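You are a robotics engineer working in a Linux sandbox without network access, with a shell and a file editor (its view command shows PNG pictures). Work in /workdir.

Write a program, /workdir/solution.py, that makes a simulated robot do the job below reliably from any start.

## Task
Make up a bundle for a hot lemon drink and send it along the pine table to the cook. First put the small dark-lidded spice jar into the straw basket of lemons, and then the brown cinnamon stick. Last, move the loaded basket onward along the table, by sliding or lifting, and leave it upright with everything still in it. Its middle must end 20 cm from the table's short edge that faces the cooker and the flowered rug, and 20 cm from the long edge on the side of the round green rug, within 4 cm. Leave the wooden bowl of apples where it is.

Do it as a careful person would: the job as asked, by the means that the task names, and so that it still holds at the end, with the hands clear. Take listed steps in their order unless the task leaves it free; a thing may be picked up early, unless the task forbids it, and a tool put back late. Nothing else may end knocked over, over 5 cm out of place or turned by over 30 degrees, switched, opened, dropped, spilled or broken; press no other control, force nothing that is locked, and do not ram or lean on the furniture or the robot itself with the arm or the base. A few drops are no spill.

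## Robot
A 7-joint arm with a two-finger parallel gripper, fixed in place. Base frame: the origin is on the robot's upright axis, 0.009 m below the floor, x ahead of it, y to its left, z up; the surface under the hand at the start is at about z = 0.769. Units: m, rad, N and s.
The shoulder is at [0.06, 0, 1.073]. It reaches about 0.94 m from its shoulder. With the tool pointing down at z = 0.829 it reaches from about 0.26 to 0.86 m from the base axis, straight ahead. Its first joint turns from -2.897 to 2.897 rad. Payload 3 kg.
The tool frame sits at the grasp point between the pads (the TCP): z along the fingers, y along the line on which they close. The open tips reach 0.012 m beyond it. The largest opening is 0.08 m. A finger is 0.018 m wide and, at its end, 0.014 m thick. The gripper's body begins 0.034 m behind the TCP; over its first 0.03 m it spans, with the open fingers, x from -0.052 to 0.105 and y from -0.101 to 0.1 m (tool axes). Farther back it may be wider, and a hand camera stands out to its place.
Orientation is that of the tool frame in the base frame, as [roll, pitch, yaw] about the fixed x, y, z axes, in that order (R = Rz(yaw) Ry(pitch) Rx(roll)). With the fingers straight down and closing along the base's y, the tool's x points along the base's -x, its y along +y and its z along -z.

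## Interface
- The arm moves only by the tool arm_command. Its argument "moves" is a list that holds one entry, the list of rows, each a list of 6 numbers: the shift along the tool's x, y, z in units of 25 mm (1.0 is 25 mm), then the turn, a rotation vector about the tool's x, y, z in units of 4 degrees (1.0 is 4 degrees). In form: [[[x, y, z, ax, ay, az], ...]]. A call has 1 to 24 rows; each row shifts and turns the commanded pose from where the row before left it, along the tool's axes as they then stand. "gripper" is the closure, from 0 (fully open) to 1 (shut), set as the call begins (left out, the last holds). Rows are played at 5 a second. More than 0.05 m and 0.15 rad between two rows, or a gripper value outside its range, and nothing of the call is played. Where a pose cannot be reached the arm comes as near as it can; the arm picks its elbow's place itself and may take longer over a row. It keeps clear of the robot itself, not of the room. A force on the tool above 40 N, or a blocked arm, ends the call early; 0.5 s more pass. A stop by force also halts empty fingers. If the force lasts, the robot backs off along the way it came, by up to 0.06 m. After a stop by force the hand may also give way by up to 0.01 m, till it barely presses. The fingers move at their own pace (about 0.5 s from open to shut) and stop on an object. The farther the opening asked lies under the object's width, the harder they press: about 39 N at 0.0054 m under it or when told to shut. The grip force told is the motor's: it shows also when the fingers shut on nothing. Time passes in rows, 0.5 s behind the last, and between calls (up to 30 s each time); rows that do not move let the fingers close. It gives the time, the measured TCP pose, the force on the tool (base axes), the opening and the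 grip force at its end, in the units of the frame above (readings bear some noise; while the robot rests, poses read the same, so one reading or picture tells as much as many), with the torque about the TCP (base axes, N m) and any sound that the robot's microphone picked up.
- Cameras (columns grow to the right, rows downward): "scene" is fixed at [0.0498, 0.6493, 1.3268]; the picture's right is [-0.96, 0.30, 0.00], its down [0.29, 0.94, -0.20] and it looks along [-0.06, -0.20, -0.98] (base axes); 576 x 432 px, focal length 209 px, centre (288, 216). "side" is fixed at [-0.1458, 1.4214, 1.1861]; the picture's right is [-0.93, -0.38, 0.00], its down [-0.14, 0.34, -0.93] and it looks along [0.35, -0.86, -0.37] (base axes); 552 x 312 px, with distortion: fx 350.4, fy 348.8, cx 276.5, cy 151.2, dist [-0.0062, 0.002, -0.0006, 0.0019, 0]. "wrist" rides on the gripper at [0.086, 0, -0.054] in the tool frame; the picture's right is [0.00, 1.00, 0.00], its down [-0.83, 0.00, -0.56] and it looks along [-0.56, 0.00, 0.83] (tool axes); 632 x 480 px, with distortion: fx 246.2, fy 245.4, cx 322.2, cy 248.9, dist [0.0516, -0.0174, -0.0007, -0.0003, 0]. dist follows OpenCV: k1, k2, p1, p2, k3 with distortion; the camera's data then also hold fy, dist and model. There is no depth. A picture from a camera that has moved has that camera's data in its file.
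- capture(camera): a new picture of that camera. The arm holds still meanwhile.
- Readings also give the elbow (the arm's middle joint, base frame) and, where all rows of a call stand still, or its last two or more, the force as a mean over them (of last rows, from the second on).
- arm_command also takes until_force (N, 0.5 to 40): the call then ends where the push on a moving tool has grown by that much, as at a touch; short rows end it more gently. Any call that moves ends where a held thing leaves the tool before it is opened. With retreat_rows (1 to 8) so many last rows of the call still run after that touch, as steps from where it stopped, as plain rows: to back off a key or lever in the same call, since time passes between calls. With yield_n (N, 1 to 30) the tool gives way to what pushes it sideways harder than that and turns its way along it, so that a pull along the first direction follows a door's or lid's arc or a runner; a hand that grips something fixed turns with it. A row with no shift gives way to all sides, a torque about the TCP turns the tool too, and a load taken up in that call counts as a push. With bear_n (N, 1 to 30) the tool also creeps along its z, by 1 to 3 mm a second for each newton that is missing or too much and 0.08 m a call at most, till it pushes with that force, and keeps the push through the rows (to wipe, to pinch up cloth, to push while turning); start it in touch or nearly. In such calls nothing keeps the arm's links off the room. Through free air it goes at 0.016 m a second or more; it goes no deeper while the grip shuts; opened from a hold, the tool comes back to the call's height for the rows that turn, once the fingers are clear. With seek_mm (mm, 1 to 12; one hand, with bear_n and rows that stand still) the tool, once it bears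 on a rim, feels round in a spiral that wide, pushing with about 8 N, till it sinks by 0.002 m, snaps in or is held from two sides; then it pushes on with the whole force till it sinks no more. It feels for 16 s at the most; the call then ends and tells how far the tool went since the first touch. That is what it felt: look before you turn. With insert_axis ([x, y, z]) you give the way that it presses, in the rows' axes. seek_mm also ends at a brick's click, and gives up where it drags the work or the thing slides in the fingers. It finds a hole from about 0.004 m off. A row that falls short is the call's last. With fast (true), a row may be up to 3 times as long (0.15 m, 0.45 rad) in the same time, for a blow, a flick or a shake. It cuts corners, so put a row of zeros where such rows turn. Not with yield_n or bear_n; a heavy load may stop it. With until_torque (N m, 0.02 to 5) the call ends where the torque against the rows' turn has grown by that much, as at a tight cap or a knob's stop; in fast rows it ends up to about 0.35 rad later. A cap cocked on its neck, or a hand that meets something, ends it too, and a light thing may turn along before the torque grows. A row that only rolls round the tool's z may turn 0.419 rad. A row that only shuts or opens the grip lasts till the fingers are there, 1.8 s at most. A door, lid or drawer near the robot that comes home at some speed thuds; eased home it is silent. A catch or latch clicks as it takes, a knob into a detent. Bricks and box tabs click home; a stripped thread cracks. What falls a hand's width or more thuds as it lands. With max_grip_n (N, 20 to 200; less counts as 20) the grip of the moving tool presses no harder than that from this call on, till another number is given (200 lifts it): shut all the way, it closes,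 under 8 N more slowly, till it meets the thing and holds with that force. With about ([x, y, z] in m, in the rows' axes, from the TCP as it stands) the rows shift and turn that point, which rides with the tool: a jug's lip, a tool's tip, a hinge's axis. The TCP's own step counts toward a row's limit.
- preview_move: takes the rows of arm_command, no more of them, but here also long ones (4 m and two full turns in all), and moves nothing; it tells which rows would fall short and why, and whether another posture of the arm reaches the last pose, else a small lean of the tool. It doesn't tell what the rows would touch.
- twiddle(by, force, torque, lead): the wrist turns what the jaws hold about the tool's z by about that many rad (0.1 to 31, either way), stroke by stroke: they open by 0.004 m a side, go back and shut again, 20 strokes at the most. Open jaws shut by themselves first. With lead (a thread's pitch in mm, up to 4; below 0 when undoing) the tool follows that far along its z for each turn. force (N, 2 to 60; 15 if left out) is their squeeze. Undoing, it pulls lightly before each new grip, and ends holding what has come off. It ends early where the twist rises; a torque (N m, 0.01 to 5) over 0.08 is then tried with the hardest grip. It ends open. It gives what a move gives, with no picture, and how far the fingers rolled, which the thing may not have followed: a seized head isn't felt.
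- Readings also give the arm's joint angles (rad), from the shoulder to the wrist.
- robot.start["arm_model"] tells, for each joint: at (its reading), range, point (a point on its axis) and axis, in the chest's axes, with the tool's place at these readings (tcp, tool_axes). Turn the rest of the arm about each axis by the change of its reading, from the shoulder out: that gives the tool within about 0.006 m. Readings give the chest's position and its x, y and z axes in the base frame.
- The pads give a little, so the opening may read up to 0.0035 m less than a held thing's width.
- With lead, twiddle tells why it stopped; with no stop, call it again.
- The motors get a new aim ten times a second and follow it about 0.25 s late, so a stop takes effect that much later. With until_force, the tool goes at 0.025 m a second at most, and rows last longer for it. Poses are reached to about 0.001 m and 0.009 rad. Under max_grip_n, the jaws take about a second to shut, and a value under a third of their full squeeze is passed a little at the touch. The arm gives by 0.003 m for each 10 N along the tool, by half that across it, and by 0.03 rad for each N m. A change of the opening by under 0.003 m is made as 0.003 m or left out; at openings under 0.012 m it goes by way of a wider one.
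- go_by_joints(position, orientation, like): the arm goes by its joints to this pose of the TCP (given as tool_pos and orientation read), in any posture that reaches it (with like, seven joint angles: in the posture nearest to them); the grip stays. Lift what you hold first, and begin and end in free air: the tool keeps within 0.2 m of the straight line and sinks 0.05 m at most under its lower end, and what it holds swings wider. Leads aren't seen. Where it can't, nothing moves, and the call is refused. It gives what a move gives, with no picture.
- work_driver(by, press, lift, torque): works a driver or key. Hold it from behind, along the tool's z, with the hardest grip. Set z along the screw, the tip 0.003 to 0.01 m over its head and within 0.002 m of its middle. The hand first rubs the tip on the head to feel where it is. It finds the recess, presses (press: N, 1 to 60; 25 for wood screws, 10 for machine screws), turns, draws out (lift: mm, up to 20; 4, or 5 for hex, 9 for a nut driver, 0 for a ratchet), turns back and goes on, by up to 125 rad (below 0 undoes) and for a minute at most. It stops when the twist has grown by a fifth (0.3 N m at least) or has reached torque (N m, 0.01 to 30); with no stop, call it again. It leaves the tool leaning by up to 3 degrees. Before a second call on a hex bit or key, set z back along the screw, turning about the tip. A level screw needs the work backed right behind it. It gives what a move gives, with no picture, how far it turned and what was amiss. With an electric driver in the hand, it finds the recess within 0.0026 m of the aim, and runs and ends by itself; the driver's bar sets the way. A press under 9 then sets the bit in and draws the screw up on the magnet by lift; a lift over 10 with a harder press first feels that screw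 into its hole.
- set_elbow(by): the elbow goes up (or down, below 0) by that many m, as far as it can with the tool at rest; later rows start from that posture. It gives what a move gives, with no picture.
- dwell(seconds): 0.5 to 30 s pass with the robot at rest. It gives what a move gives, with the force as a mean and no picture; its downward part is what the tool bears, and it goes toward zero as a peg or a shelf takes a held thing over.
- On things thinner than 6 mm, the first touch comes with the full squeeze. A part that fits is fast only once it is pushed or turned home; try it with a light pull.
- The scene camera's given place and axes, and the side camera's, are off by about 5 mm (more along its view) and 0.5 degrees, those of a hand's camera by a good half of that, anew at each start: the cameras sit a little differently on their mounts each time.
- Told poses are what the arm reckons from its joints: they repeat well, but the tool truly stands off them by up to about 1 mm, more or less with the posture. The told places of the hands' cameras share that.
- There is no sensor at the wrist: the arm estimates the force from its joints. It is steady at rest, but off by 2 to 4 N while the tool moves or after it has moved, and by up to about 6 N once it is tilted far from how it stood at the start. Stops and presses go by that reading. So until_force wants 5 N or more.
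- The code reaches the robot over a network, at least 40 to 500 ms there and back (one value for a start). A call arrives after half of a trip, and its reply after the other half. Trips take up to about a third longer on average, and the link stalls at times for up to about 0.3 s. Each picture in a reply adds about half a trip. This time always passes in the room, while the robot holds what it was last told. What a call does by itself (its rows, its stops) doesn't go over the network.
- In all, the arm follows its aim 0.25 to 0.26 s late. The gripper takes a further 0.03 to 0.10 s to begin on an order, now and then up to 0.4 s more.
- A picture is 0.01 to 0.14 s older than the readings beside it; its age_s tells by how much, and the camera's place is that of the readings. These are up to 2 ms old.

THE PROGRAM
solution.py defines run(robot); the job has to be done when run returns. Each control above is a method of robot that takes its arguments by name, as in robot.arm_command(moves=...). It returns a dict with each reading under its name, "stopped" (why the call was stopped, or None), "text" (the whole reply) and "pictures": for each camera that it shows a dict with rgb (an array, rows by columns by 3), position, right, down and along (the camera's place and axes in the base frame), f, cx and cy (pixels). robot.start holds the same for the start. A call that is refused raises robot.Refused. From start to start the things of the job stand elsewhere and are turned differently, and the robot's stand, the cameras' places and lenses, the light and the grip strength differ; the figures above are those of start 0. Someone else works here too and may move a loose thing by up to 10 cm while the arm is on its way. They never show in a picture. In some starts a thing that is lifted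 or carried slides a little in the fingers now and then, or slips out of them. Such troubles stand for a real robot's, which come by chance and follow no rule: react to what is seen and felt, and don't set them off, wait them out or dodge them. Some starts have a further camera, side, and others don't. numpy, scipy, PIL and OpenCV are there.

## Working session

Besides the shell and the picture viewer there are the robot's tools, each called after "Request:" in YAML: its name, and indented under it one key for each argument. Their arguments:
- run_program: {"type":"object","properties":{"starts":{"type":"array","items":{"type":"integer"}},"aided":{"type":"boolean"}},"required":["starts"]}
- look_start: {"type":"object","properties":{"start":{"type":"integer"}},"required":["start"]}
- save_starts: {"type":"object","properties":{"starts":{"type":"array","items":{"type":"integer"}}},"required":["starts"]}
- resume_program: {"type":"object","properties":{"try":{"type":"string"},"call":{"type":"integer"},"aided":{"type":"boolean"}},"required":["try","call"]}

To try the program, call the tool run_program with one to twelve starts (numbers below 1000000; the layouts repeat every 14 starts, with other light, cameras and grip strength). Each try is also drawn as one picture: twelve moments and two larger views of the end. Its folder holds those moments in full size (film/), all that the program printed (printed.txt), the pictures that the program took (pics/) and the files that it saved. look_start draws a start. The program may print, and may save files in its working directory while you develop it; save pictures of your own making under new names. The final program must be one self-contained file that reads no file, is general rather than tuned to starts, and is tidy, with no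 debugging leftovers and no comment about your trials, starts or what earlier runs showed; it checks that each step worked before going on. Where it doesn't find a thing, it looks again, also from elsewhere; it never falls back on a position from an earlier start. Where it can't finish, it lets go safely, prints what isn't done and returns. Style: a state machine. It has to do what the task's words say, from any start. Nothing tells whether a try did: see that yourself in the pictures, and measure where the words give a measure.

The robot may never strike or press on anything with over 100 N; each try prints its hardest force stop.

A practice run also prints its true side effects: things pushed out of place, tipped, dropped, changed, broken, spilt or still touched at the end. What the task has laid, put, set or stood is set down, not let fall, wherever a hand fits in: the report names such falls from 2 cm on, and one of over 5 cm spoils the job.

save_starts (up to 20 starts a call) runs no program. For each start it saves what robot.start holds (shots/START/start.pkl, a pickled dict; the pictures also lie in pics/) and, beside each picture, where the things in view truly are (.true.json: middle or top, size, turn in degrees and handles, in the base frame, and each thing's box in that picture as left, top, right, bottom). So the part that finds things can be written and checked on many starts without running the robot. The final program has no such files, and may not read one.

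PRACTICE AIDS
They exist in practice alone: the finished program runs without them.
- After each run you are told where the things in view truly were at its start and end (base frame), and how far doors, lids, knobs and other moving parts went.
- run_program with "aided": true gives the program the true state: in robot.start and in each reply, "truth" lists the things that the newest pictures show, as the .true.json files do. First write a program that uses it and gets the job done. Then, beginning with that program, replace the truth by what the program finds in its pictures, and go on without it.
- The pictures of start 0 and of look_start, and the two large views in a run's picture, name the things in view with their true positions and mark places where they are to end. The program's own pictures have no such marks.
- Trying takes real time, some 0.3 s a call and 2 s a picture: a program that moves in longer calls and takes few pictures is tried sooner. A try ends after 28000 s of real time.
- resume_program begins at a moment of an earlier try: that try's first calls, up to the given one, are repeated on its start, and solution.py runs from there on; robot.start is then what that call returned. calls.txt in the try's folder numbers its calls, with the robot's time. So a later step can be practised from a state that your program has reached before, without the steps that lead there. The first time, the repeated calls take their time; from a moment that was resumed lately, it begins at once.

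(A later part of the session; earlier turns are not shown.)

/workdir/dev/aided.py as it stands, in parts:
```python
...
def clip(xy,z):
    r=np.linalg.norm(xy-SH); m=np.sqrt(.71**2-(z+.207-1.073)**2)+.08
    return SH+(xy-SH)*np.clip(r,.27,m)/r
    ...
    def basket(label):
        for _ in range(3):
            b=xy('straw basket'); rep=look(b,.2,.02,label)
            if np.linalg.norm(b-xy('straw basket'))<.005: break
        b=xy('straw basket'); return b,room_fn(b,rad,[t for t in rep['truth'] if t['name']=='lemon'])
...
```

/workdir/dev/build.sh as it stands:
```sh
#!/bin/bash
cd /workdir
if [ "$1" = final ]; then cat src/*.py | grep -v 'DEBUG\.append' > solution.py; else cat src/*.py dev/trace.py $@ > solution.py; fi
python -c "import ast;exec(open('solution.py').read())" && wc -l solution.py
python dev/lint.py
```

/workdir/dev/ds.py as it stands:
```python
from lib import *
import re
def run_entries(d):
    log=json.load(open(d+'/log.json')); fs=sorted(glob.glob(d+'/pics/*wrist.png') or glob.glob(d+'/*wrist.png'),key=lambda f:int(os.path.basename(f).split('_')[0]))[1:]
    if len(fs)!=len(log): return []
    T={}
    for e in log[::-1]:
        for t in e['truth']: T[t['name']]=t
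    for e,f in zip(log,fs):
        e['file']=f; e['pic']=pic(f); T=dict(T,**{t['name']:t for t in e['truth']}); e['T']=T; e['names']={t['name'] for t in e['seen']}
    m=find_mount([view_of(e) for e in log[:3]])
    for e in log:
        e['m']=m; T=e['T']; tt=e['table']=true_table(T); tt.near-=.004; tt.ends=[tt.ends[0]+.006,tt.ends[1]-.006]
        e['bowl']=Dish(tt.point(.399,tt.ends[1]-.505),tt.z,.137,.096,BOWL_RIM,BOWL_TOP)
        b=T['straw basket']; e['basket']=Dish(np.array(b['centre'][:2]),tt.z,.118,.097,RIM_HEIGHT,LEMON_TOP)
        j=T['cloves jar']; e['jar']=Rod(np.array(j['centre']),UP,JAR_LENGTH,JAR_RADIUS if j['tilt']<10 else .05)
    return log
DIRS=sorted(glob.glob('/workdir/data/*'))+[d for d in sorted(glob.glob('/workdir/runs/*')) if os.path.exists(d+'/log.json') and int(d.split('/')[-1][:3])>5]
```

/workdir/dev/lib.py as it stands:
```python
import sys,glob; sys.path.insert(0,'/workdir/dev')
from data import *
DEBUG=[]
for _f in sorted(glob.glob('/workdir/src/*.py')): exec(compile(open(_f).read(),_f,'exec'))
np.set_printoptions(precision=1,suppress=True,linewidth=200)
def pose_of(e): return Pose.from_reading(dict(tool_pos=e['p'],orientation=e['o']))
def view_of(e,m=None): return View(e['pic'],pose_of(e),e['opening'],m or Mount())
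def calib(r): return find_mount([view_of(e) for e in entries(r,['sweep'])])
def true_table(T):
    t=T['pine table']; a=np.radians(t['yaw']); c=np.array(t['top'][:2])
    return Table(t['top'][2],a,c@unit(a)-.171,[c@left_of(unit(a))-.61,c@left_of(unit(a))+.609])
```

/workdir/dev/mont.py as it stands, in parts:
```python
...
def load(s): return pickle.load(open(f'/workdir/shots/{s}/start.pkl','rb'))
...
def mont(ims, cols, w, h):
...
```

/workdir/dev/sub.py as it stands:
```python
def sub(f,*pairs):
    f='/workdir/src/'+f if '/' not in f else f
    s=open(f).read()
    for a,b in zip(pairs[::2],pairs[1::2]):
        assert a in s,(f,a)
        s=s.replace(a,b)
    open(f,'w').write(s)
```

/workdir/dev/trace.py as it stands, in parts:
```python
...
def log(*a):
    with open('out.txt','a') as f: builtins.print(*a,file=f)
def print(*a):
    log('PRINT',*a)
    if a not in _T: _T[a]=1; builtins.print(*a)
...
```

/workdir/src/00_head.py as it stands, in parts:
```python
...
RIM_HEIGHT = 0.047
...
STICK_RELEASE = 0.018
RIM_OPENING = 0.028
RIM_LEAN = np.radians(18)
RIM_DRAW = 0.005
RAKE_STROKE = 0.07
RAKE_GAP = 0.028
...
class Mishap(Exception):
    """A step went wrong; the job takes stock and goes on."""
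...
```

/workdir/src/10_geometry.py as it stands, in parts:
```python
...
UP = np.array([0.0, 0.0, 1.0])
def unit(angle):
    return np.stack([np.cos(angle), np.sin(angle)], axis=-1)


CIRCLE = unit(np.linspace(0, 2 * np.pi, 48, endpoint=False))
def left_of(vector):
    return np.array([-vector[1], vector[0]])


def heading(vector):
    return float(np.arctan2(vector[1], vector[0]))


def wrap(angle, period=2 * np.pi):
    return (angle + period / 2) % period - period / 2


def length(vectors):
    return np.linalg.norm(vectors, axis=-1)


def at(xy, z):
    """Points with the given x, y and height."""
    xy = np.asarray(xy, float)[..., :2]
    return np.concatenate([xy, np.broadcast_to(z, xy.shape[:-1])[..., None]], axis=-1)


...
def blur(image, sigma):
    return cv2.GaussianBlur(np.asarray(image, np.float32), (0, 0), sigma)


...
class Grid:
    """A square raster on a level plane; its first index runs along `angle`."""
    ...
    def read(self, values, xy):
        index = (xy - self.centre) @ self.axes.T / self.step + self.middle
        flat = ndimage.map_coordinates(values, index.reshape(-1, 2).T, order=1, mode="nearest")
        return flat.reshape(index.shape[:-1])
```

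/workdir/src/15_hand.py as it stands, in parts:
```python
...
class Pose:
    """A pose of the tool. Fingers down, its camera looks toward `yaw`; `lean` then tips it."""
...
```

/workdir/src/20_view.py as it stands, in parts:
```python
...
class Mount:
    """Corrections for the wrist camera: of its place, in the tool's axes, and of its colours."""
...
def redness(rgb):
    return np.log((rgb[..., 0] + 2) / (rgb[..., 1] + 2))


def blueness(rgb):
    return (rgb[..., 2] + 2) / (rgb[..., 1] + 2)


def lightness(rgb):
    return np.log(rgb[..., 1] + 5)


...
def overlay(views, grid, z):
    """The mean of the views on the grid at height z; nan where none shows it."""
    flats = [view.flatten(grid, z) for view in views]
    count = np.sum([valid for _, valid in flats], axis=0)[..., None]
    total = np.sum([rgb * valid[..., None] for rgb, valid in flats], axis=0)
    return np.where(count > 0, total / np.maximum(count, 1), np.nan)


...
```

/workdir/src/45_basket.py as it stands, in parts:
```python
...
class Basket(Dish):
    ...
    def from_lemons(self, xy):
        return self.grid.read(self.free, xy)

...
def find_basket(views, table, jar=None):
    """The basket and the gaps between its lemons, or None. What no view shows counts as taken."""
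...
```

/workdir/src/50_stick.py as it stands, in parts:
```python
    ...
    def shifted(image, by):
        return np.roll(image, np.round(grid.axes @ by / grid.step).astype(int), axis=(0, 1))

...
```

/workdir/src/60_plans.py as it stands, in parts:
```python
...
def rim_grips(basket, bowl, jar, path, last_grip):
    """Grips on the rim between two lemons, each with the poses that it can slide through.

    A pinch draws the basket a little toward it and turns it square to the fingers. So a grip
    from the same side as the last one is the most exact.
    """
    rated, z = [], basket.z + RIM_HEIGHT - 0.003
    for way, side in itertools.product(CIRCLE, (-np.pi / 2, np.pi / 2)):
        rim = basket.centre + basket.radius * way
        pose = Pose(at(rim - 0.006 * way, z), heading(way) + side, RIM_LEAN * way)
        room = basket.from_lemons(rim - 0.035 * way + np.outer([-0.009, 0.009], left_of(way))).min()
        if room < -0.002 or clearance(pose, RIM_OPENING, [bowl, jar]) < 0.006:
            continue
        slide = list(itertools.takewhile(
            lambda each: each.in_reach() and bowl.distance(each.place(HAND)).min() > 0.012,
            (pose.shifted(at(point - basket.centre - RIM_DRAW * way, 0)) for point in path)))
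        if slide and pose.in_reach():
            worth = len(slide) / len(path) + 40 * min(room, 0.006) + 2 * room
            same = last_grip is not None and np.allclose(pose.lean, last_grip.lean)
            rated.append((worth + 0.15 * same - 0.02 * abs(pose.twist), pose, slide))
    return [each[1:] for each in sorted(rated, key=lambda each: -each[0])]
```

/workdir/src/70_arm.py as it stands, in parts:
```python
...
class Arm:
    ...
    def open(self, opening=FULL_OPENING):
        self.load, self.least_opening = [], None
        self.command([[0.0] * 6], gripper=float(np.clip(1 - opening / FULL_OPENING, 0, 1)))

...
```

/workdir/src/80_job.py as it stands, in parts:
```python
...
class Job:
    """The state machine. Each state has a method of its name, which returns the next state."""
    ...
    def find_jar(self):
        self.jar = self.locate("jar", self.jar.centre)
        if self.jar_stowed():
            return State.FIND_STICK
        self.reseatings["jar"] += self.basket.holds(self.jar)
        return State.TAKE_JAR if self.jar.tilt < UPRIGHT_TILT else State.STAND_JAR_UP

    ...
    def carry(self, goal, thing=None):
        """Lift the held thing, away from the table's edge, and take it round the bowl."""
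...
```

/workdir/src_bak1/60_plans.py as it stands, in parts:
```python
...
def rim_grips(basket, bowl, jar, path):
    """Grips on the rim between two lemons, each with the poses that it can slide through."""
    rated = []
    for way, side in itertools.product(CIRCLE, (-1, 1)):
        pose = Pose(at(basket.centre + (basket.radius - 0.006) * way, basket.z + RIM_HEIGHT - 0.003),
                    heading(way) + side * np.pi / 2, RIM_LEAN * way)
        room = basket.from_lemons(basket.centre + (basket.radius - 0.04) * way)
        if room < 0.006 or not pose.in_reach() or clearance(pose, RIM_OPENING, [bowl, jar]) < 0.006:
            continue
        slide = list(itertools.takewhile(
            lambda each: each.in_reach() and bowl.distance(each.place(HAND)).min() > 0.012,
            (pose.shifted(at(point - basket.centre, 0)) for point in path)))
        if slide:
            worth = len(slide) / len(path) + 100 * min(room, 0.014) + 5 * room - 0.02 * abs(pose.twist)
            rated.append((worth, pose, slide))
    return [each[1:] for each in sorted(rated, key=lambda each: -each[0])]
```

```bash
cd /workdir/dev && cat > tb2.py <<'E'
import sys,glob,json,re,numpy as np
np.set_printoptions(precision=1,suppress=True,linewidth=200)
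for d in sorted(sum([glob.glob('/workdir/runs/%s_*'%a) for a in sys.argv[1:]],[])):
    L=json.load(open(d+'/log.json')); sz=[t['size'] for e in L for t in e['truth'] if t['name'][:4]=='stra'][0]
    b=None; st=None; E=[]
    for l in open(d+'/out.txt'):
        m=re.match(r'STATE (\w+)',l)
        if m: st=m.group(1)
        m=re.search(r"'stra', \[([^\]]+)\]",l)
        if m: b=np.array(m.group(1).split(','),float)
        m=re.search(r'find_basket Dish\(\[([^\]]+)\] r([\d.]+)\) \[([\d.]+)',l)
        if m and st=='TAKE_STOCK': E.append([*(np.array(m.group(1).split(),float)-b[:2])*1e3,float(m.group(2))*1e3-sz[0]*500,float(m.group(3))*100])
    E=np.array(E); print(d.split('/')[-1],sz,'mean',E.mean(0),'max off %.1f'%np.hypot(*E[:,:2].T).max(),'dr',E[:,2])
E
python tb2.py 014 018 019 020 | cut -c1-170
```

```text
014_start100 [0.242, 0.23, 0.051] mean [-0.6 -2.  -2.  85.8] max off 3.2 dr [-2. -2. -2. -2. -3. -1. -2. -2.]
014_start101 [0.236, 0.225, 0.05] mean [-0.8 -2.  -2.4 89.5] max off 3.4 dr [-2. -3. -2. -2. -3. -2. -2. -2. -3. -2. -3.]
014_start102 [0.253, 0.241, 0.053] mean [ 0.6 -0.5  0.2 71.9] max off 2.2 dr [-0.5  0.5  0.5  0.5  0.5 -0.5]
014_start103 [0.253, 0.241, 0.053] mean [-0.1 -3.1 -0.5 76.1] max off 4.6 dr [-0.5 -0.5 -0.5 -0.5 -0.5]
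014_start104 [0.241, 0.229, 0.051] mean [-1.1 -3.5 -1.4 82.7] max off 4.9 dr [-1.5 -1.5 -1.5 -1.5 -1.5 -0.5 -1.5]
014_start105 [0.252, 0.24, 0.053] mean [ 1.8 -0.8 -1.  79.7] max off 4.0 dr [-1. -1. -1.  0. -1. -1. -2.]
014_start106 [0.236, 0.224, 0.05] mean [-2.9 -1.7 -3.  86.3] max off 4.3 dr [-3. -3. -3. -3. -3. -3.]
014_start107 [0.253, 0.241, 0.053] mean [-0.2 -1.7 -0.5 80.3] max off 3.3 dr [-0.5 -0.5 -0.5 -0.5 -0.5 -0.5]
014_start108 [0.247, 0.235, 0.052] mean [ 1.3 -2.5 -0.5 82.2] max off 3.8 dr [-1.5 -1.5 -1.5  0.5  0.5  0.5]
014_start109 [0.243, 0.231, 0.051] mean [ 1.  -1.  -1.1 85.2] max off 4.3 dr [-0.5 -1.5 -1.5 -0.5 -1.5 -1.5 -0.5 -1.5 -0.5]
014_start110 [0.238, 0.227, 0.05] mean [-0.4 -1.3 -1.  80.2] max off 2.0 dr [-1. -1. -1. -1. -1. -1.]
014_start111 [0.237, 0.225, 0.05] mean [-0.1 -3.6 -2.5 79.3] max off 4.0 dr [-2.5 -2.5 -2.5 -2.5 -2.5 -2.5]
018_start100 [0.242, 0.23, 0.051] mean [-0.1 -2.2 -2.  85.1] max off 3.1 dr [-2. -2. -2. -2. -3. -1. -2.]
018_start101 [0.236, 0.225, 0.05] mean [-0.2 -1.1 -2.5 86.7] max off 3.0 dr [-2. -3. -3. -3. -2. -2.]
018_start106 [0.236, 0.224, 0.05] mean [-3.1 -1.6 -2.8 86. ] max off 4.4 dr [-3. -3. -3. -3. -3. -2.]
018_start109 [0.243, 0.231, 0.051] mean [ 0.5 -2.4 -1.8 83. ] max off 3.7 dr [-2.5 -2.5 -1.5 -1.5 -1.5 -2.5 -1.5 -1.5 -1.5 -1.5 -1.5 -2.5 -1.5 -1.5]
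018_start112 [0.249, 0.237, 0.052] mean [ 0.3 -1.6 -0.8 73.2] max off 2.5 dr [-0.5 -2.5 -0.5 -0.5 -0.5 -0.5]
018_start113 [0.243, 0.232, 0.051] mean [ 0.6 -1.9 -1.3 79.5] max off 3.0 dr [-1.5 -1.5 -1.5 -1.5 -1.5 -0.5]
018_start114 [0.242, 0.23, 0.051] mean [ 1.4 -2.4 -1.6 84.3] max off 3.8 dr [-2. -2. -2. -2. -2. -1. -1. -1. -1.]
018_start115 [0.236, 0.225, 0.05] mean [-0.2 -3.6 -3.  90.9] max off 4.3 dr [-3. -3. -3. -3. -3. -3.]
018_start118 [0.241, 0.229, 0.051] mean [-1.5 -2.3 -1.5 83.1] max off 3.5 dr [-1.5 -1.5 -1.5 -1.5 -1.5 -1.5]
018_start119 [0.252, 0.24, 0.053] mean [ 2.6  0.1 -0.8 74.1] max off 4.4 dr [-1. -1. -1. -1.  0. -1. -1. -1.  0.]
019_start120 [0.236, 0.224, 0.05] mean [-2.8 -2.9 -3.  85. ] max off 5.0 dr [-3. -3. -3. -3. -3. -3.]
019_start121 [0.253, 0.241, 0.053] mean [-1.  -2.6 -0.6 77.2] max off 3.0 dr [-0.5 -0.5 -0.5 -0.5 -0.5 -0.5 -1.5 -0.5 -1.5 -0.5 -0.5 -0.5 -0.5 -0.5]
019_start122 [0.247, 0.235, 0.052] mean [ 0.7 -2.2 -1.5 83. ] max off 3.0 dr [-1.5 -1.5 -1.5 -1.5 -1.5]
019_start123 [0.243, 0.231, 0.051] mean [ 1.1 -1.1 -0.2 86.3] max off 3.4 dr [ 0.5 -0.5 -0.5 -0.5 -0.5 -1.5  0.5  0.5]
019_start124 [0.238, 0.227, 0.05] mean [-3.  -2.  -3.3 85.2] max off 5.7 dr [-3. -3. -4. -3. -3. -4. -3. -4. -3.]
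019_start125 [0.237, 0.225, 0.05] mean [ 0.5 -4.1 -2.5 80.3] max off 4.8 dr [-2.5 -2.5 -2.5 -2.5]
019_start126 [0.249, 0.237, 0.052] mean [ 2.4 -0.4 -0.4 76.1] max off 3.5 dr [-0.5 -0.5 -0.5 -0.5 -0.5 -0.5 -0.5  0.5]
019_start127 [0.243, 0.232, 0.051] mean [ 3.4 -3.4 -1.6 85.2] max off 5.9 dr [-1.5 -1.5 -1.5 -1.5 -1.5 -1.5 -2.5 -1.5 -1.5]
020_start128 [0.242, 0.23, 0.051] mean [ 0.3 -3.  -2.3 79.9] max off 4.0 dr [-3. -2. -2. -2. -3. -2. -2.]
020_start129 [0.236, 0.225, 0.05] mean [ 1.2 -4.9 -2.9 86.2] max off 6.2 dr [-3. -3. -3. -3. -3. -3. -2.]
020_start130 [0.253, 0.241, 0.053] mean [ 1.9 -1.2  0.5 69.6] max off 3.5 dr [0.5 0.5 0.5 0.5 0.5 0.5 0.5 0.5]
020_start131 [0.253, 0.241, 0.053] mean [ 0.9 -2.8 -0.5 78.9] max off 3.6 dr [-0.5 -0.5 -0.5 -0.5 -0.5 -0.5]
020_start132 [0.241, 0.229, 0.051] mean [-0.3 -3.6 -1.5 84.7] max off 4.5 dr [-1.5 -1.5 -1.5 -1.5 -1.5 -1.5 -1.5]
020_start133 [0.252, 0.24, 0.053] mean [ 2.3 -0.9 -1.  75.2] max off 3.8 dr [-1. -1. -1. -1. -1. -1. -1.]
020_start134 [0.236, 0.224, 0.05] mean [-3.8 -2.3 -2.  80.6] max off 5.5 dr [-2. -2. -2. -2. -2. -2. -2. -2. -2.]
020_start135 [0.253, 0.241, 0.053] mean [ 0.5 -2.8 -0.5 81.6] max off 3.8 dr [-0.5 -0.5 -0.5 -0.5 -0.5 -0.5]
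```

```bash
cd /workdir/dev && cat > tb3.py <<'E'
from ds import *
import pickle
R=[]
for d in DIRS:
    if 'runs' not in d or int(d.split('/')[-1][:3]) not in (13,14,18,19,20): continue
    E=run_entries(d)
    if not E: continue
    st=None; pics=[]; cur=None
    for l in open(d+'/out.txt'):
        m=re.match(r'STATE (\w+)',l)
        if m: st=m.group(1)
        m=re.search(r'PIC (\d+)',l)
        if m and st=='TAKE_STOCK':
            i=int(m.group(1))
            if cur and 'end' in cur:
                cur['after']=E[i]['T']['straw basket']; R.append(cur)
            cur=None; pics.append(i)
        m=re.search(r'find_height ([\d.]+)',l)
        if m: z=float(m.group(1))
        m=re.search(r'#\d+ .*Pose\(\[([^\]]+)\] y(-?\d+)',l)
        if m and st=='SLIDE_BASKET':
            p=np.array(m.group(1).split(),float)
            if "'gripper': 1.0" in l and cur is None:
                cur=dict(d=d,start=p,z=z,before=E[pics[-1]]['T']['straw basket'],E=[dict(file=E[i]['file'],p=E[i]['p'],o=E[i]['o'],opening=E[i]['opening'],T=E[i]['T']) for i in pics[-2:]],m=(E[0]['m'].offset,E[0]['m'].gain))
            elif "'gripper': 0.6" in l and cur: cur['end']=p
pickle.dump(R,open('/tmp/tb3.pkl','wb')); print(len(R))
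E
python tb3.py; cat > tb4.py <<'E'
from ds import *
import pickle
R=pickle.load(open('/tmp/tb3.pkl','rb')); O=[]; ims=[]
from mont import mont
for r in R:
    V=[view_of(dict(e,pic=pic(e['file'])),Mount(*r['m'])) for e in r['E']]; tt=true_table(r['E'][0]['T']); tt.z=r['z']
    b=find_basket(V,tt,find_jar(V,tt)); way=unit(heading(r['start'][:2]-b.centre))
    draw=(np.array(r['after']['centre'])-r['before']['centre']-(r['end']-r['start']))[:2]@way
    true=length(r['end'][:2]-r['after']['centre'][:2])
    grid=Grid(b.centre,.21,.0015); rgb=blur(overlay(V,grid,tt.z+RIM_HEIGHT),1.2); pale=lightness(rgb)-2*np.maximum(0.5-blueness(rgb),0)
    radii=b.radius+np.arange(-.012,.0121,.001); sc=0; W=unit(np.linspace(0,2*np.pi,192,endpoint=False))
    for values,offs,size in [(pale,(-0.0025,-0.0135),0.6),(2*redness(rgb),(0.009,-0.0025),0.3)]:
        hi,lo=(grid.read(values,b.centre+(radii[:,None,None]+o)*CIRCLE) for o in offs); sc=sc+np.nan_to_num(np.clip(hi-lo,-size/4,size),nan=size/6)
    loc=radii[ndimage.gaussian_filter(sc,(1.5,2),mode=('nearest','wrap')).argmax(0)]
    k=(CIRCLE@way).argmax(); grip=length(r['start'][:2]-b.centre)
    O.append([np.degrees(wrap(heading(way)-np.radians(r['before']['yaw']))),r['before']['size'][0]*500,b.radius*1e3,(grip-b.radius)*1e3,draw*1e3,(grip-draw-b.radius)*1e3,(loc[k]-b.radius)*1e3,(grip-draw-loc[k])*1e3,true*1e3-r['before']['size'][0]*500])
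    if len(ims)<3 and '130' in r['d'] or len(ims)<2:
        G=Grid(b.centre,.15,.0006); im=np.clip(np.nan_to_num(overlay(V,G,tt.z+RIM_HEIGHT)),0,255).astype(np.uint8).copy()
        for pts,c in((b.radius*CIRCLE,(0,0,255)),(loc[:,None]*CIRCLE,(255,0,0))):
            for q in pts: cv2.circle(im,tuple(int(x) for x in (q/G.step+G.middle)[::-1]),2,c,-1)
        ims.append((r['d'][-12:],im))
O=np.array(O); O=O[np.argsort(O[:,0])]; print(O); print(O.mean(0),O.std(0))
cv2.imwrite('/tmp/a.png',mont(ims,3,500,500)[...,::-1])
E
python tb4.py
```

```text
71
[[-179.8  121.5  120.    -6.7   -0.3   -6.4    0.    -6.4   -8.1]
 [-172.2  121.   120.    -5.7    4.1   -9.8    0.    -9.8   -8.3]
 [-172.1  126.   124.8   -5.7    5.8  -11.6    1.   -12.6  -10.1]
 [-169.4  121.   118.8   -5.8    5.2  -11.    -2.    -9.    -9.7]
 [-169.3  121.   118.8   -5.9    4.7  -10.6    0.   -10.6  -10.4]
 [-169.   121.5  120.    -5.7    4.6  -10.3    0.   -10.3  -11.1]
 [-168.2  121.5  120.    -6.9    4.   -10.9   -1.    -9.9  -10.7]
 [-167.1  118.   115.2   -5.4    2.8   -8.2    0.    -8.2   -9.6]
 [-166.9  121.   118.8   -6.7    2.6   -9.3    1.   -10.3  -10.4]
 [-166.7  121.5  121.2   -3.9    4.8   -8.8    1.    -9.8  -11.2]
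 [-164.9  118.   116.4   -5.3    4.    -9.3    1.   -10.3  -10.3]
 [-164.4  121.   120.    -5.6    5.3  -10.9   -1.    -9.9  -10.4]
 [-164.3  120.5  120.    -5.7    6.2  -12.    -1.   -11.    -9.9]
 [-163.1  121.   118.8   -6.2    5.4  -11.6   -2.    -9.6  -10.4]
 [-161.4  121.   120.    -5.6    5.2  -10.8   -2.    -8.8   -9.8]
 [-158.5  121.   120.    -5.7    4.7  -10.4    0.   -10.4  -10.4]
 [-153.   121.5  121.2   -6.1    7.4  -13.5   -2.   -11.5  -10.4]
 [-148.6  121.5  118.8   -7.    -0.3   -6.7    1.    -7.7   -5.8]
 [-147.8  121.5  120.    -5.4    4.9  -10.4   -2.    -8.4   -9.1]
 [-147.6  118.   115.2   -4.2    4.9   -9.2    0.    -9.2   -8.1]
 [-147.2  121.   118.8   -6.2    3.6   -9.8   -1.    -8.8   -7.6]
 [-146.9  121.   117.6   -5.8    3.    -8.8   -1.    -7.8   -7.7]
 [-146.6  121.   118.8   -5.5    1.8   -7.3    0.    -7.3   -7. ]
 [-146.1  121.   118.8   -5.1    3.6   -8.7   -1.    -7.7   -6.8]
 [-145.7  121.5  120.    -5.9    3.3   -9.2   -2.    -7.2   -7. ]
 [ -98.5  126.   126.    -6.5    3.6  -10.1    0.   -10.1  -10.3]
 [ -98.   124.5  123.6   -6.     6.4  -12.4   -2.   -10.4  -10.3]
 [ -97.4  126.   124.8   -5.9    7.8  -13.7   -1.   -12.7  -10.7]
 [ -97.4  126.   126.    -4.7    8.3  -13.    -1.   -12.   -10.7]
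 [ -96.6  126.   126.    -6.2    4.9  -11.    -1.   -10.   -10.3]
 [ -92.2  118.   115.2   -5.8    4.2   -9.9    0.    -9.9   -8.1]
 [ -90.6  123.5  122.4   -5.7    7.   -12.7    0.   -12.7  -11.2]
 [ -90.4  126.   124.8   -4.5    4.8   -9.4   -1.    -8.4   -9.5]
 [ -90.3  126.   124.8   -7.3    3.7  -11.     0.   -11.   -10.5]
 [ -90.3  118.5  116.4   -5.9    4.4  -10.3    0.   -10.3  -10.2]
 [ -90.1  124.5  123.6   -4.8    6.3  -11.1    0.   -11.1  -10.7]
 [ -89.9  118.5  116.4   -5.8    6.1  -11.9    0.   -11.9  -12.4]
 [ -89.8  126.5  126.    -6.1    8.6  -14.7    0.   -14.7  -12.2]
 [ -89.8  120.5  118.8   -7.3    5.4  -12.7   -1.   -11.7  -11.3]
 [ -89.8  126.5  126.    -7.2    5.9  -13.1   -1.   -12.1  -11.5]
 [ -89.7  126.5  126.    -6.8    7.7  -14.5   -1.   -13.5  -11.2]
 [ -89.7  126.5  126.    -6.7    4.4  -11.1   -1.   -10.1  -10.2]
 [ -89.6  118.5  116.4   -6.9    4.4  -11.3   -1.   -10.3  -10.7]
 [ -89.4  126.5  126.    -6.4    6.5  -12.9   -1.   -11.9  -11.3]
 [ -89.1  126.5  127.2   -5.8    8.3  -14.1   -1.   -13.1  -12.8]
 [ -89.1  121.5  120.    -6.8    5.2  -12.1    0.   -12.1  -11.3]
 [ -89.   120.5  118.8   -5.4    7.   -12.4    0.   -12.4  -11. ]
 [ -88.9  126.5  124.8   -6.9    9.1  -15.9   -1.   -14.9  -12.2]
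 [ -88.8  126.5  127.2   -5.4   11.2  -16.7   -1.   -15.7  -13.6]
 [ -88.7  119.   116.4   -6.3    2.    -8.4    0.    -8.4  -10.8]
 [ -88.1  119.   117.6   -5.2    6.   -11.2   -1.   -10.2  -11.2]
 [ -86.7  121.5  121.2   -9.     5.4  -14.3   -1.   -13.3  -11.9]
 [ -85.3  126.5  126.    -5.3    9.   -14.3   -1.   -13.3  -10.5]
 [ -85.   118.   116.4   -7.     2.7   -9.7    0.    -9.7  -10.7]
 [ -84.9  126.5  126.    -5.8    9.7  -15.5    0.   -15.5  -12.6]
 [ -84.6  121.5  118.8   -7.2    3.9  -11.1    0.   -11.1  -10.9]
 [ -83.9  118.   115.2   -5.9    2.8   -8.7    0.    -8.7   -9.1]
 [ -83.4  121.5  120.    -5.3    8.8  -14.1   -1.   -13.1  -10.8]
 [ -82.9  123.5  123.6   -6.     8.4  -14.3    0.   -14.3  -10. ]
 [ -82.5  121.   120.    -6.3    5.4  -11.7   -1.   -10.7   -8.9]
 [ -82.4  118.   115.2   -6.     5.1  -11.1   -1.   -10.1   -9.3]
 [ -82.4  118.   115.2   -5.7    5.9  -11.5    0.   -11.5   -9.6]
 [ -82.3  118.   115.2   -4.8    6.6  -11.4    0.   -11.4  -10.7]
 [ -81.9  126.   124.8   -5.8    9.5  -15.3    0.   -15.3  -12. ]
 [ -81.7  118.   116.4   -5.6    7.5  -13.1   -1.   -12.1   -9.6]
 [ -81.1  120.5  118.8   -5.4    8.3  -13.7    0.   -13.7  -10.8]
 [ -80.   119.   116.4   -5.4    1.7   -7.1    1.    -8.1   -9.7]
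 [ -79.5  121.   117.6   -4.8    2.8   -7.6    1.    -8.6   -9.6]
 [ 122.5  121.   117.6   -4.1    1.1   -5.2    1.    -6.2   -9.1]
 [ 123.6  121.   117.6   -5.3    2.2   -7.5    1.    -8.5  -11.6]
 [ 179.8  121.5  122.4   -5.7    0.4   -6.     0.    -6.    -5.4]]
[-103.7  122.   120.5   -5.9    5.2  -11.1   -0.4  -10.6  -10.1] [62.5  2.9  3.7  0.8  2.4  2.5  0.8  2.3  1.6]
```

View /tmp/a.png

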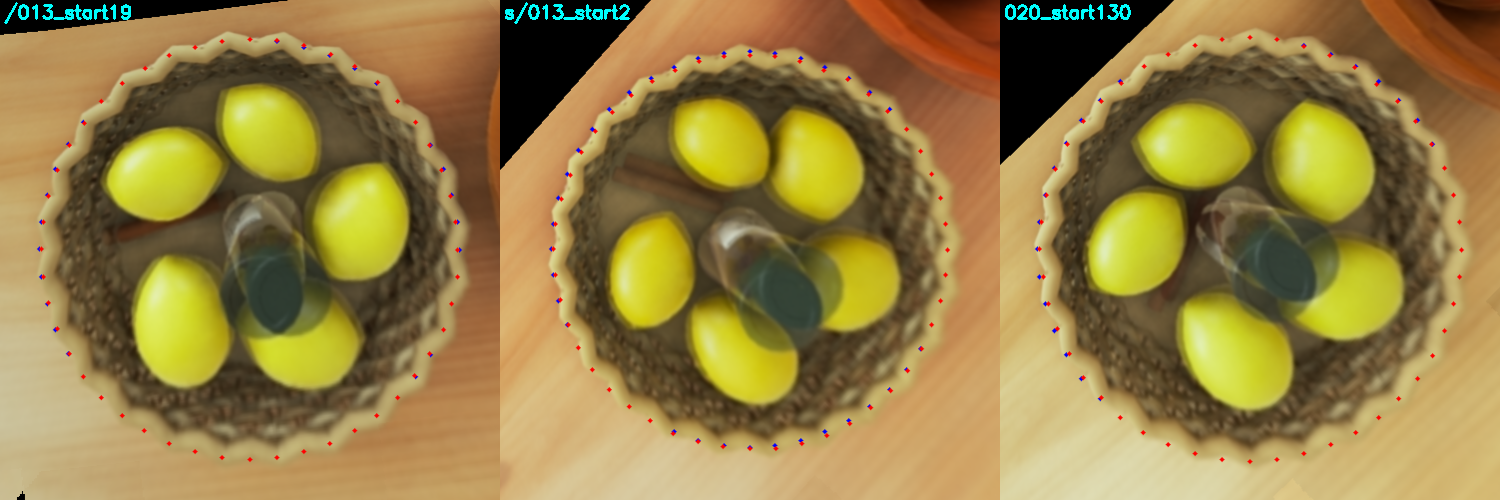

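```bash
cd /workdir/dev && python - <<'E'
from sub import sub
sub('00_head.py','RIM_DRAW = 0.005\n','','RIM_OPENING = 0.028','RIM_OPENING = 0.027')
sub('60_plans.py','''        rim = basket.centre + basket.radius * way
        pose = Pose(at(rim - 0.006 * way, z), heading(way) + side, RIM_LEAN * way)
        room = basket.from_lemons(rim - 0.035 * way + np.outer([-0.009, 0.009], left_of(way))).min()
''','''        rim = basket.centre + 0.92 * basket.radius * way
        pose = Pose(at(rim, z), heading(way) + side, RIM_LEAN * way)
        room = basket.from_lemons(rim - 0.026 * way + np.outer([-0.009, 0.009], left_of(way))).min()
''','point - basket.centre - RIM_DRAW * way, 0','point - basket.centre, 0',
'''    A pinch draws the basket a little toward it and turns it square to the fingers. So a grip
    from the same side as the last one is the most exact.
''','''    A pinch turns the basket square to the fingers, which shifts it a little. So a grip from the
    same side as the last one is the most exact.
''')
E
cat > stage_letgo.py <<'E'

# ---- staging: a mishap while the thing is held, once for each thing, to exercise let_go
_stow=Job.stow; _done={}
def _stow2(self,thing,pose,opening):
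    name='jar' if thing is self.jar else 'stick'
    if name not in _done:
        self.carry(pose.shifted(0.09*UP),thing); _done[name]=1
        raise Mishap('staged')
    return _stow(self,thing,pose,opening)
Job.stow=_stow2
E
cd .. && dev/build.sh dev/stage_letgo.py
```

```text
1703 solution.py
undefined set() set()
unused set()
```

Request:
run_program:
  starts: [130,136,137,138]
  aided: true

```text
start 130: the program ran to its end; ended at 338 s after 220 calls; force stops 0; side effects: none; picture: runs/021_start130/film.png
truly, at the start (base frame, m): cloves jar middle [0.205, 0.317, 0.798], turned 121.0 degrees; straw basket middle [0.573, 0.487, 0.782], turned 44.0 degrees; cinnamon quill middle [0.241, 0.371, 0.762], turned -114.0 degrees; pine table top [0.268, 0.425, 0.756], turned 44.0 degrees; lemon middle [0.512, 0.455, 0.787], turned -97.0 degrees; lemon middle [0.585, 0.421, 0.788], turned -25.0 degrees; lemon middle [0.524, 0.533, 0.789], turned -169.0 degrees; red apple middle [0.397, 0.617, 0.824], turned -46.0 degrees; lemon middle [0.641, 0.477, 0.79], turned 47.0 degrees; lemon middle [0.602, 0.547, 0.788], turned 119.0 degrees; red apple middle [0.312, 0.65, 0.822], turned -176.0 degrees
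truly, at the end (base frame, m): cloves jar middle [-0.005, 0.733, 0.803], turned 100.0 degrees; straw basket middle [0.005, 0.731, 0.782], turned 45.0 degrees; cinnamon quill middle [0.059, 0.75, 0.767], turned -44.0 degrees; pine table top [0.268, 0.425, 0.756], turned 44.0 degrees; lemon middle [-0.056, 0.699, 0.787], turned -96.0 degrees; lemon middle [0.017, 0.665, 0.788], turned -24.0 degrees; lemon middle [-0.046, 0.777, 0.789], turned -168.0 degrees; lemon middle [0.071, 0.71, 0.79], turned 29.0 degrees; lemon middle [0.021, 0.797, 0.788], turned 131.0 degrees; red apple middle [0.312, 0.65, 0.822], turned -176.0 degrees; teak fruit bowl middle [0.362, 0.653, 0.8], turned 44.0 degrees; red apple middle [0.384, 0.698, 0.822], turned 64.0 degrees
STOW_JAR: staged.
STOW_STICK: staged.
The jar and the stick are in the basket, which stands 0.3 cm from the cook's place.

start 136: the program ran to its end; ended at 327 s after 217 calls; force stops 0; side effects: none; picture: runs/021_start136/film.png
truly, at the start (base frame, m): cloves jar middle [0.24, 0.449, 0.808], turned -21.0 degrees; straw basket middle [0.612, 0.462, 0.792], turned 38.0 degrees; cinnamon quill middle [0.225, 0.38, 0.771], turned -144.0 degrees; pine table top [0.302, 0.432, 0.766], turned 38.0 degrees; red apple middle [0.368, 0.651, 0.833], turned 178.0 degrees; red apple middle [0.45, 0.61, 0.834], turned -52.0 degrees; teak fruit bowl middle [0.419, 0.649, 0.81], turned 38.0 degrees; red apple middle [0.445, 0.691, 0.833], turned 58.0 degrees
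truly, at the end (base frame, m): cloves jar middle [0.065, 0.766, 0.813], turned -49.0 degrees; straw basket middle [0.072, 0.762, 0.792], turned 37.0 degrees; cinnamon quill middle [0.096, 0.708, 0.776], turned -139.0 degrees; pine table top [0.302, 0.432, 0.766], turned 38.0 degrees; lemon middle [0.009, 0.739, 0.797], turned -104.0 degrees; lemon middle [0.054, 0.695, 0.798], turned -65.0 degrees; lemon middle [0.03, 0.813, 0.798], turned -176.0 degrees; lemon middle [0.138, 0.749, 0.8], turned 46.0 degrees; lemon middle [0.107, 0.818, 0.798], turned 113.0 degrees; red apple middle [0.368, 0.651, 0.833], turned 178.0 degrees; teak fruit bowl middle [0.419, 0.649, 0.81], turned 38.0 degrees; red apple middle [0.445, 0.691, 0.833], turned 58.0 degrees
STOW_JAR: staged.
STOW_STICK: staged.
The jar and the stick are in the basket, which stands 0.1 cm from the cook's place.

start 137: the program ran to its end; ended at 325 s after 202 calls; force stops 0; side effects: none; picture: runs/021_start137/film.png
truly, at the start (base frame, m): cloves jar middle [0.618, 0.285, 0.803], turned -69.0 degrees; straw basket middle [0.58, 0.548, 0.786], turned 48.0 degrees; cinnamon quill middle [0.323, 0.311, 0.767], turned -44.0 degrees; pine table top [0.28, 0.463, 0.76], turned 48.0 degrees
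truly, at the end (base frame, m): cloves jar middle [0.003, 0.752, 0.808], turned -50.0 degrees; straw basket middle [-0.007, 0.748, 0.786], turned 52.0 degrees; cinnamon quill middle [-0.037, 0.704, 0.771], turned -10.0 degrees; pine table top [0.28, 0.463, 0.76], turned 48.0 degrees; lemon middle [-0.073, 0.726, 0.791], turned -115.0 degrees; lemon middle [-0.06, 0.786, 0.792], turned -161.0 degrees; lemon middle [0.022, 0.69, 0.792], turned -3.0 degrees; lemon middle [0.012, 0.81, 0.792], turned 127.0 degrees; lemon middle [0.059, 0.748, 0.794], turned 55.0 degrees; red apple middle [0.307, 0.691, 0.827], turned -172.0 degrees; teak fruit bowl middle [0.357, 0.698, 0.805], turned 48.0 degrees; red apple middle [0.376, 0.744, 0.827], turned 68.0 degrees
STOW_JAR: staged.
STOW_STICK: staged.
The jar and the stick are in the basket, which stands 0.7 cm from the cook's place.

start 138: the program ran to its end; ended at 351 s after 237 calls; force stops 0; side effects: none; picture: runs/021_start138/film.png
truly, at the start (base frame, m): cloves jar middle [0.461, -0.083, 0.808], turned -23.0 degrees; straw basket middle [0.745, 0.065, 0.791], turned 6.0 degrees; cinnamon quill middle [0.488, 0.159, 0.772], turned 130.0 degrees; pine table top [0.466, 0.203, 0.766], turned 6.0 degrees; red apple middle [0.639, 0.354, 0.832], turned 146.0 degrees; red apple middle [0.687, 0.276, 0.834], turned -84.0 degrees; teak fruit bowl middle [0.681, 0.325, 0.81], turned 6.0 degrees; lemon middle [0.681, 0.076, 0.796], turned -135.0 degrees; red apple middle [0.726, 0.347, 0.832], turned 26.0 degrees; lemon middle [0.735, 0.127, 0.797], turned 153.0 degrees; lemon middle [0.715, 0.009, 0.796], turned -63.0 degrees
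truly, at the end (base frame, m): cloves jar middle [0.434, 0.606, 0.813], turned -9.0 degrees; straw basket middle [0.447, 0.609, 0.791], turned 7.0 degrees; cinnamon quill middle [0.496, 0.591, 0.777], turned -80.0 degrees; pine table top [0.466, 0.203, 0.766], turned 6.0 degrees; lemon middle [0.384, 0.62, 0.796], turned -134.0 degrees; lemon middle [0.419, 0.553, 0.796], turned -62.0 degrees; lemon middle [0.437, 0.672, 0.797], turned 154.0 degrees; lemon middle [0.486, 0.553, 0.798], turned -7.0 degrees; lemon middle [0.497, 0.652, 0.796], turned 97.0 degrees; red apple middle [0.639, 0.354, 0.832], turned 146.0 degrees; teak fruit bowl middle [0.681, 0.325, 0.81], turned 6.0 degrees; red apple middle [0.726, 0.347, 0.832], turned 26.0 degrees
STOW_JAR: staged.
STOW_STICK: the thing slipped out of the fingers.
STOW_STICK: staged.
The jar and the stick are in the basket, which stands 0.3 cm from the cook's place.
```

```bash
cd /workdir && python dev/sum.py 021; cut -c1-190 runs/019_start121/out.txt | sed -n '/STAGED/,$p' | sed -n '/STATE TAKE_JAR/,/STATE FIND_JAR/p' | head -40; grep -c "fell short" runs/02[01]*/out.txt | tr '\n' ' '
```

```text
021_start130 SG.R.R.jJ>!.jJ>.kK>!.kK>.B. dz [-3.0, -2.5] goal(-5,-4) basket(-6,-6) turn 1 bowl(0,0) clov foot 4 t0 cinn foot 4 t0 down ['0.003506', '-0.0004', '-0.0003693', '0.0059']
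021_start136 SG.R.R.jJ>!.jJ>.kK>!.kK>.B. dz [-1.0, -3.0] goal(-10,-7) basket(-7,-7) turn -1 bowl(0,0) clov foot 5 t0 cinn foot 5 t0 down ['0.003988', '-0.0003', '-0.000341', '0.0054']
021_start137 SG.R.R.jJ>!.jJ>.kK>!.kK>.B. dz [-1.0, -2.0] goal(-3,-5) basket(-9,-5) turn 4 bowl(0,0) clov foot 5 t0 cinn foot 5 t0 down ['0.02934', '-0.0005', '0.0051']
021_start138 SG.R.jJ>!.jJjJ>.kK>!.kK>!.kK>.B. dz [-1.0, -2.5] goal(-4,-3) basket(-5,-3) turn 1 bowl(0,0) clov foot 4 t0 cinn foot 4 t0 down ['0.00514', '-0.0003', '0.0004579', '0.003']
STATE TAKE_JAR 114.1
    reaches True  0.0s
    reachable [Pose([0.7359 0.09   0.8315] y98 tw45 l0), 0.08]  0.0s
      #75 15  Pose([0.7367 0.0909 0.8815] y98 tw45 l0) F [-0.2, -0.2, 0.6] q [ 0.1  1.7 -0.1  0.9] o 0.0801 0.0  
      #76 PIC 26 [('clov', [0.754, 0.073, 0.817], -15.0, 44), ('stra', [0.724, -0.012, 0.793], 3.0, 0), ('cinn', [0.38, 0.343, 0.773], -81.0, 0)]
    jar_stays True [0.002338] 0.0s
      #77 11 {'until_force': 7} Pose([0.7359 0.089  0.8318] y97 tw45 l0) F [-2.3, -1.3, 3.3] q [ 0.1  1.7 -0.1  0.8] o 0.0798 0.0  
      #78 2 {'gripper': 1.0, 'max_grip_n': 20} Pose([0.7355 0.0895 0.8319] y97 tw45 l0) F [0.7, 0.8, 3.3] q [ 0.1  1.7 -0.1  0.8] o 0.0497 17.4  
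      #79 2 {'gripper': 1.0, 'max_grip_n': 200} Pose([0.7356 0.0894 0.8319] y98 tw45 l0) F [-1.3, -0.2, 3.1] q [ 0.1  1.7 -0.1  0.8] o 0.0479 44.5  
STATE STOW_JAR 126.3
    plan_jar [[ 0.732  -0.0168], 0.00159]  0.5s
      #80 7  Pose([0.7353 0.0893 0.9239] y98 tw45 l0) F [1.0, -0.8, -2.2] q [ 0.2  1.7 -0.1  0.9] o 0.0473 41.9  
      #81 24  Pose([0.8633 0.058  0.9248] y91 tw42 l0) F [-0.9, -2.1, -1.5] q [ 0.1  0.5 -0.1  1.4] o 0.0473 41.7  
PRINT STOW_JAR: the arm fell short of its aim.
STATE RECOVER 132.2
    open_spot [ 0.4869 -0.274 ]  0.0s
      #82 2  Pose([0.8629 0.0577 0.9236] y91 tw42 l0) F [-0.8, -0.3, -1.8] q [ 0.1  0.6 -0.1  1.4] o 0.0473 41.6  
      #83 24  Pose([0.8638 0.0585 0.9243] y91 tw42 l0) F [-0.2, -0.5, -1.1] q [ 0.1  0.5 -0.1  1.4] o 0.0473 41.6  
      #84 1 {'gripper': 0.2087500000000001} Pose([0.8638 0.0586 0.9246] y91 tw42 l0) F [-0.2, -0.5, 0.3] q [ 0.1  0.5 -0.1  1.4] o 0.0633 0.1  
      #85 4  Pose([0.8608 0.0586 0.9487] y91 tw42 l0) F [-1.9, 0.3, -0.1] q [ 0.   0.6 -0.   1.4] o 0.0633 0.0  
      #86 2  Pose([0.8605 0.0584 0.9618] y91 tw42 l0) F [-0.9, -0.5, 0.4] q [0.  0.5 0.  1.5] o 0.0633 0.1  
      #87 7  Pose([0.8591 0.0581 0.9724] y91 tw42 l0) F [-0.6, 0.1, 0.1] q [ 0.   0.4 -0.   1.5] o 0.0633 0.0  
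      #88 JOINTS Pose([0.4939 0.1165 1.2503] y15 tw-45 l0) [0.216, -0.339, 0.037, 1.97, 0.014, 1.508, -0.014] None
STATE TAKE_STOCK 142.9
      #89 1 {'gripper': 0.0} Pose([0.4944 0.116  1.2496] y15 tw-45 l0) F [1.0, -1.3, 0.4] q [0.  2.  0.  1.5] o 0.0801 0.1  
      #90 10  Pose([ 0.7033 -0.0508  0.9646] y-1 tw-42 l0) F [0.1, 0.1, -0.7] q [-0.2  1.8  0.1  0.9] o 0.0801 0.1  
      #91 PIC 27 [('clov', [0.855, 0.071, 0.788], 23.0, 90), ('stra', [0.724, -0.013, 0.793], 3.0, 0), ('cinn', [0.38, 0.343, 0.773], -81.0, 0)]
      #92 2  Pose([0.705  0.021  0.9644] y-1 tw-48 l0) F [0.4, -1.7, -1.0] q [-0.1  1.8  0.1  0.9] o 0.0801 0.0  
      #93 PIC 28 [('clov', [0.855, 0.071, 0.788], 23.0, 90), ('stra', [0.724, -0.013, 0.793], 3.0, 0), ('cinn', [0.38, 0.343, 0.773], -81.0, 0)]
    find_jar None  0.0s
    find_basket Dish([ 0.7241 -0.0156] r0.126) [0.7627] 0.2s
    find_jar None  0.0s
    plan_jar [[0.7641 0.0504], 0.003]  0.5s
STATE FIND_JAR 148.8
runs/020_start128/out.txt:0 runs/020_start129/out.txt:0 runs/020_start130/out.txt:0 runs/020_start131/out.txt:0 runs/020_start132/out.txt:0 runs/020_start133/out.txt:0 runs/020_start134/out.txt:0 runs/020_start135/out.txt:0 runs/021_start130/out.txt:0 runs/021_start136/out.txt:0 runs/021_start137/out.txt:0 runs/021_start138/out.txt:0 
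```

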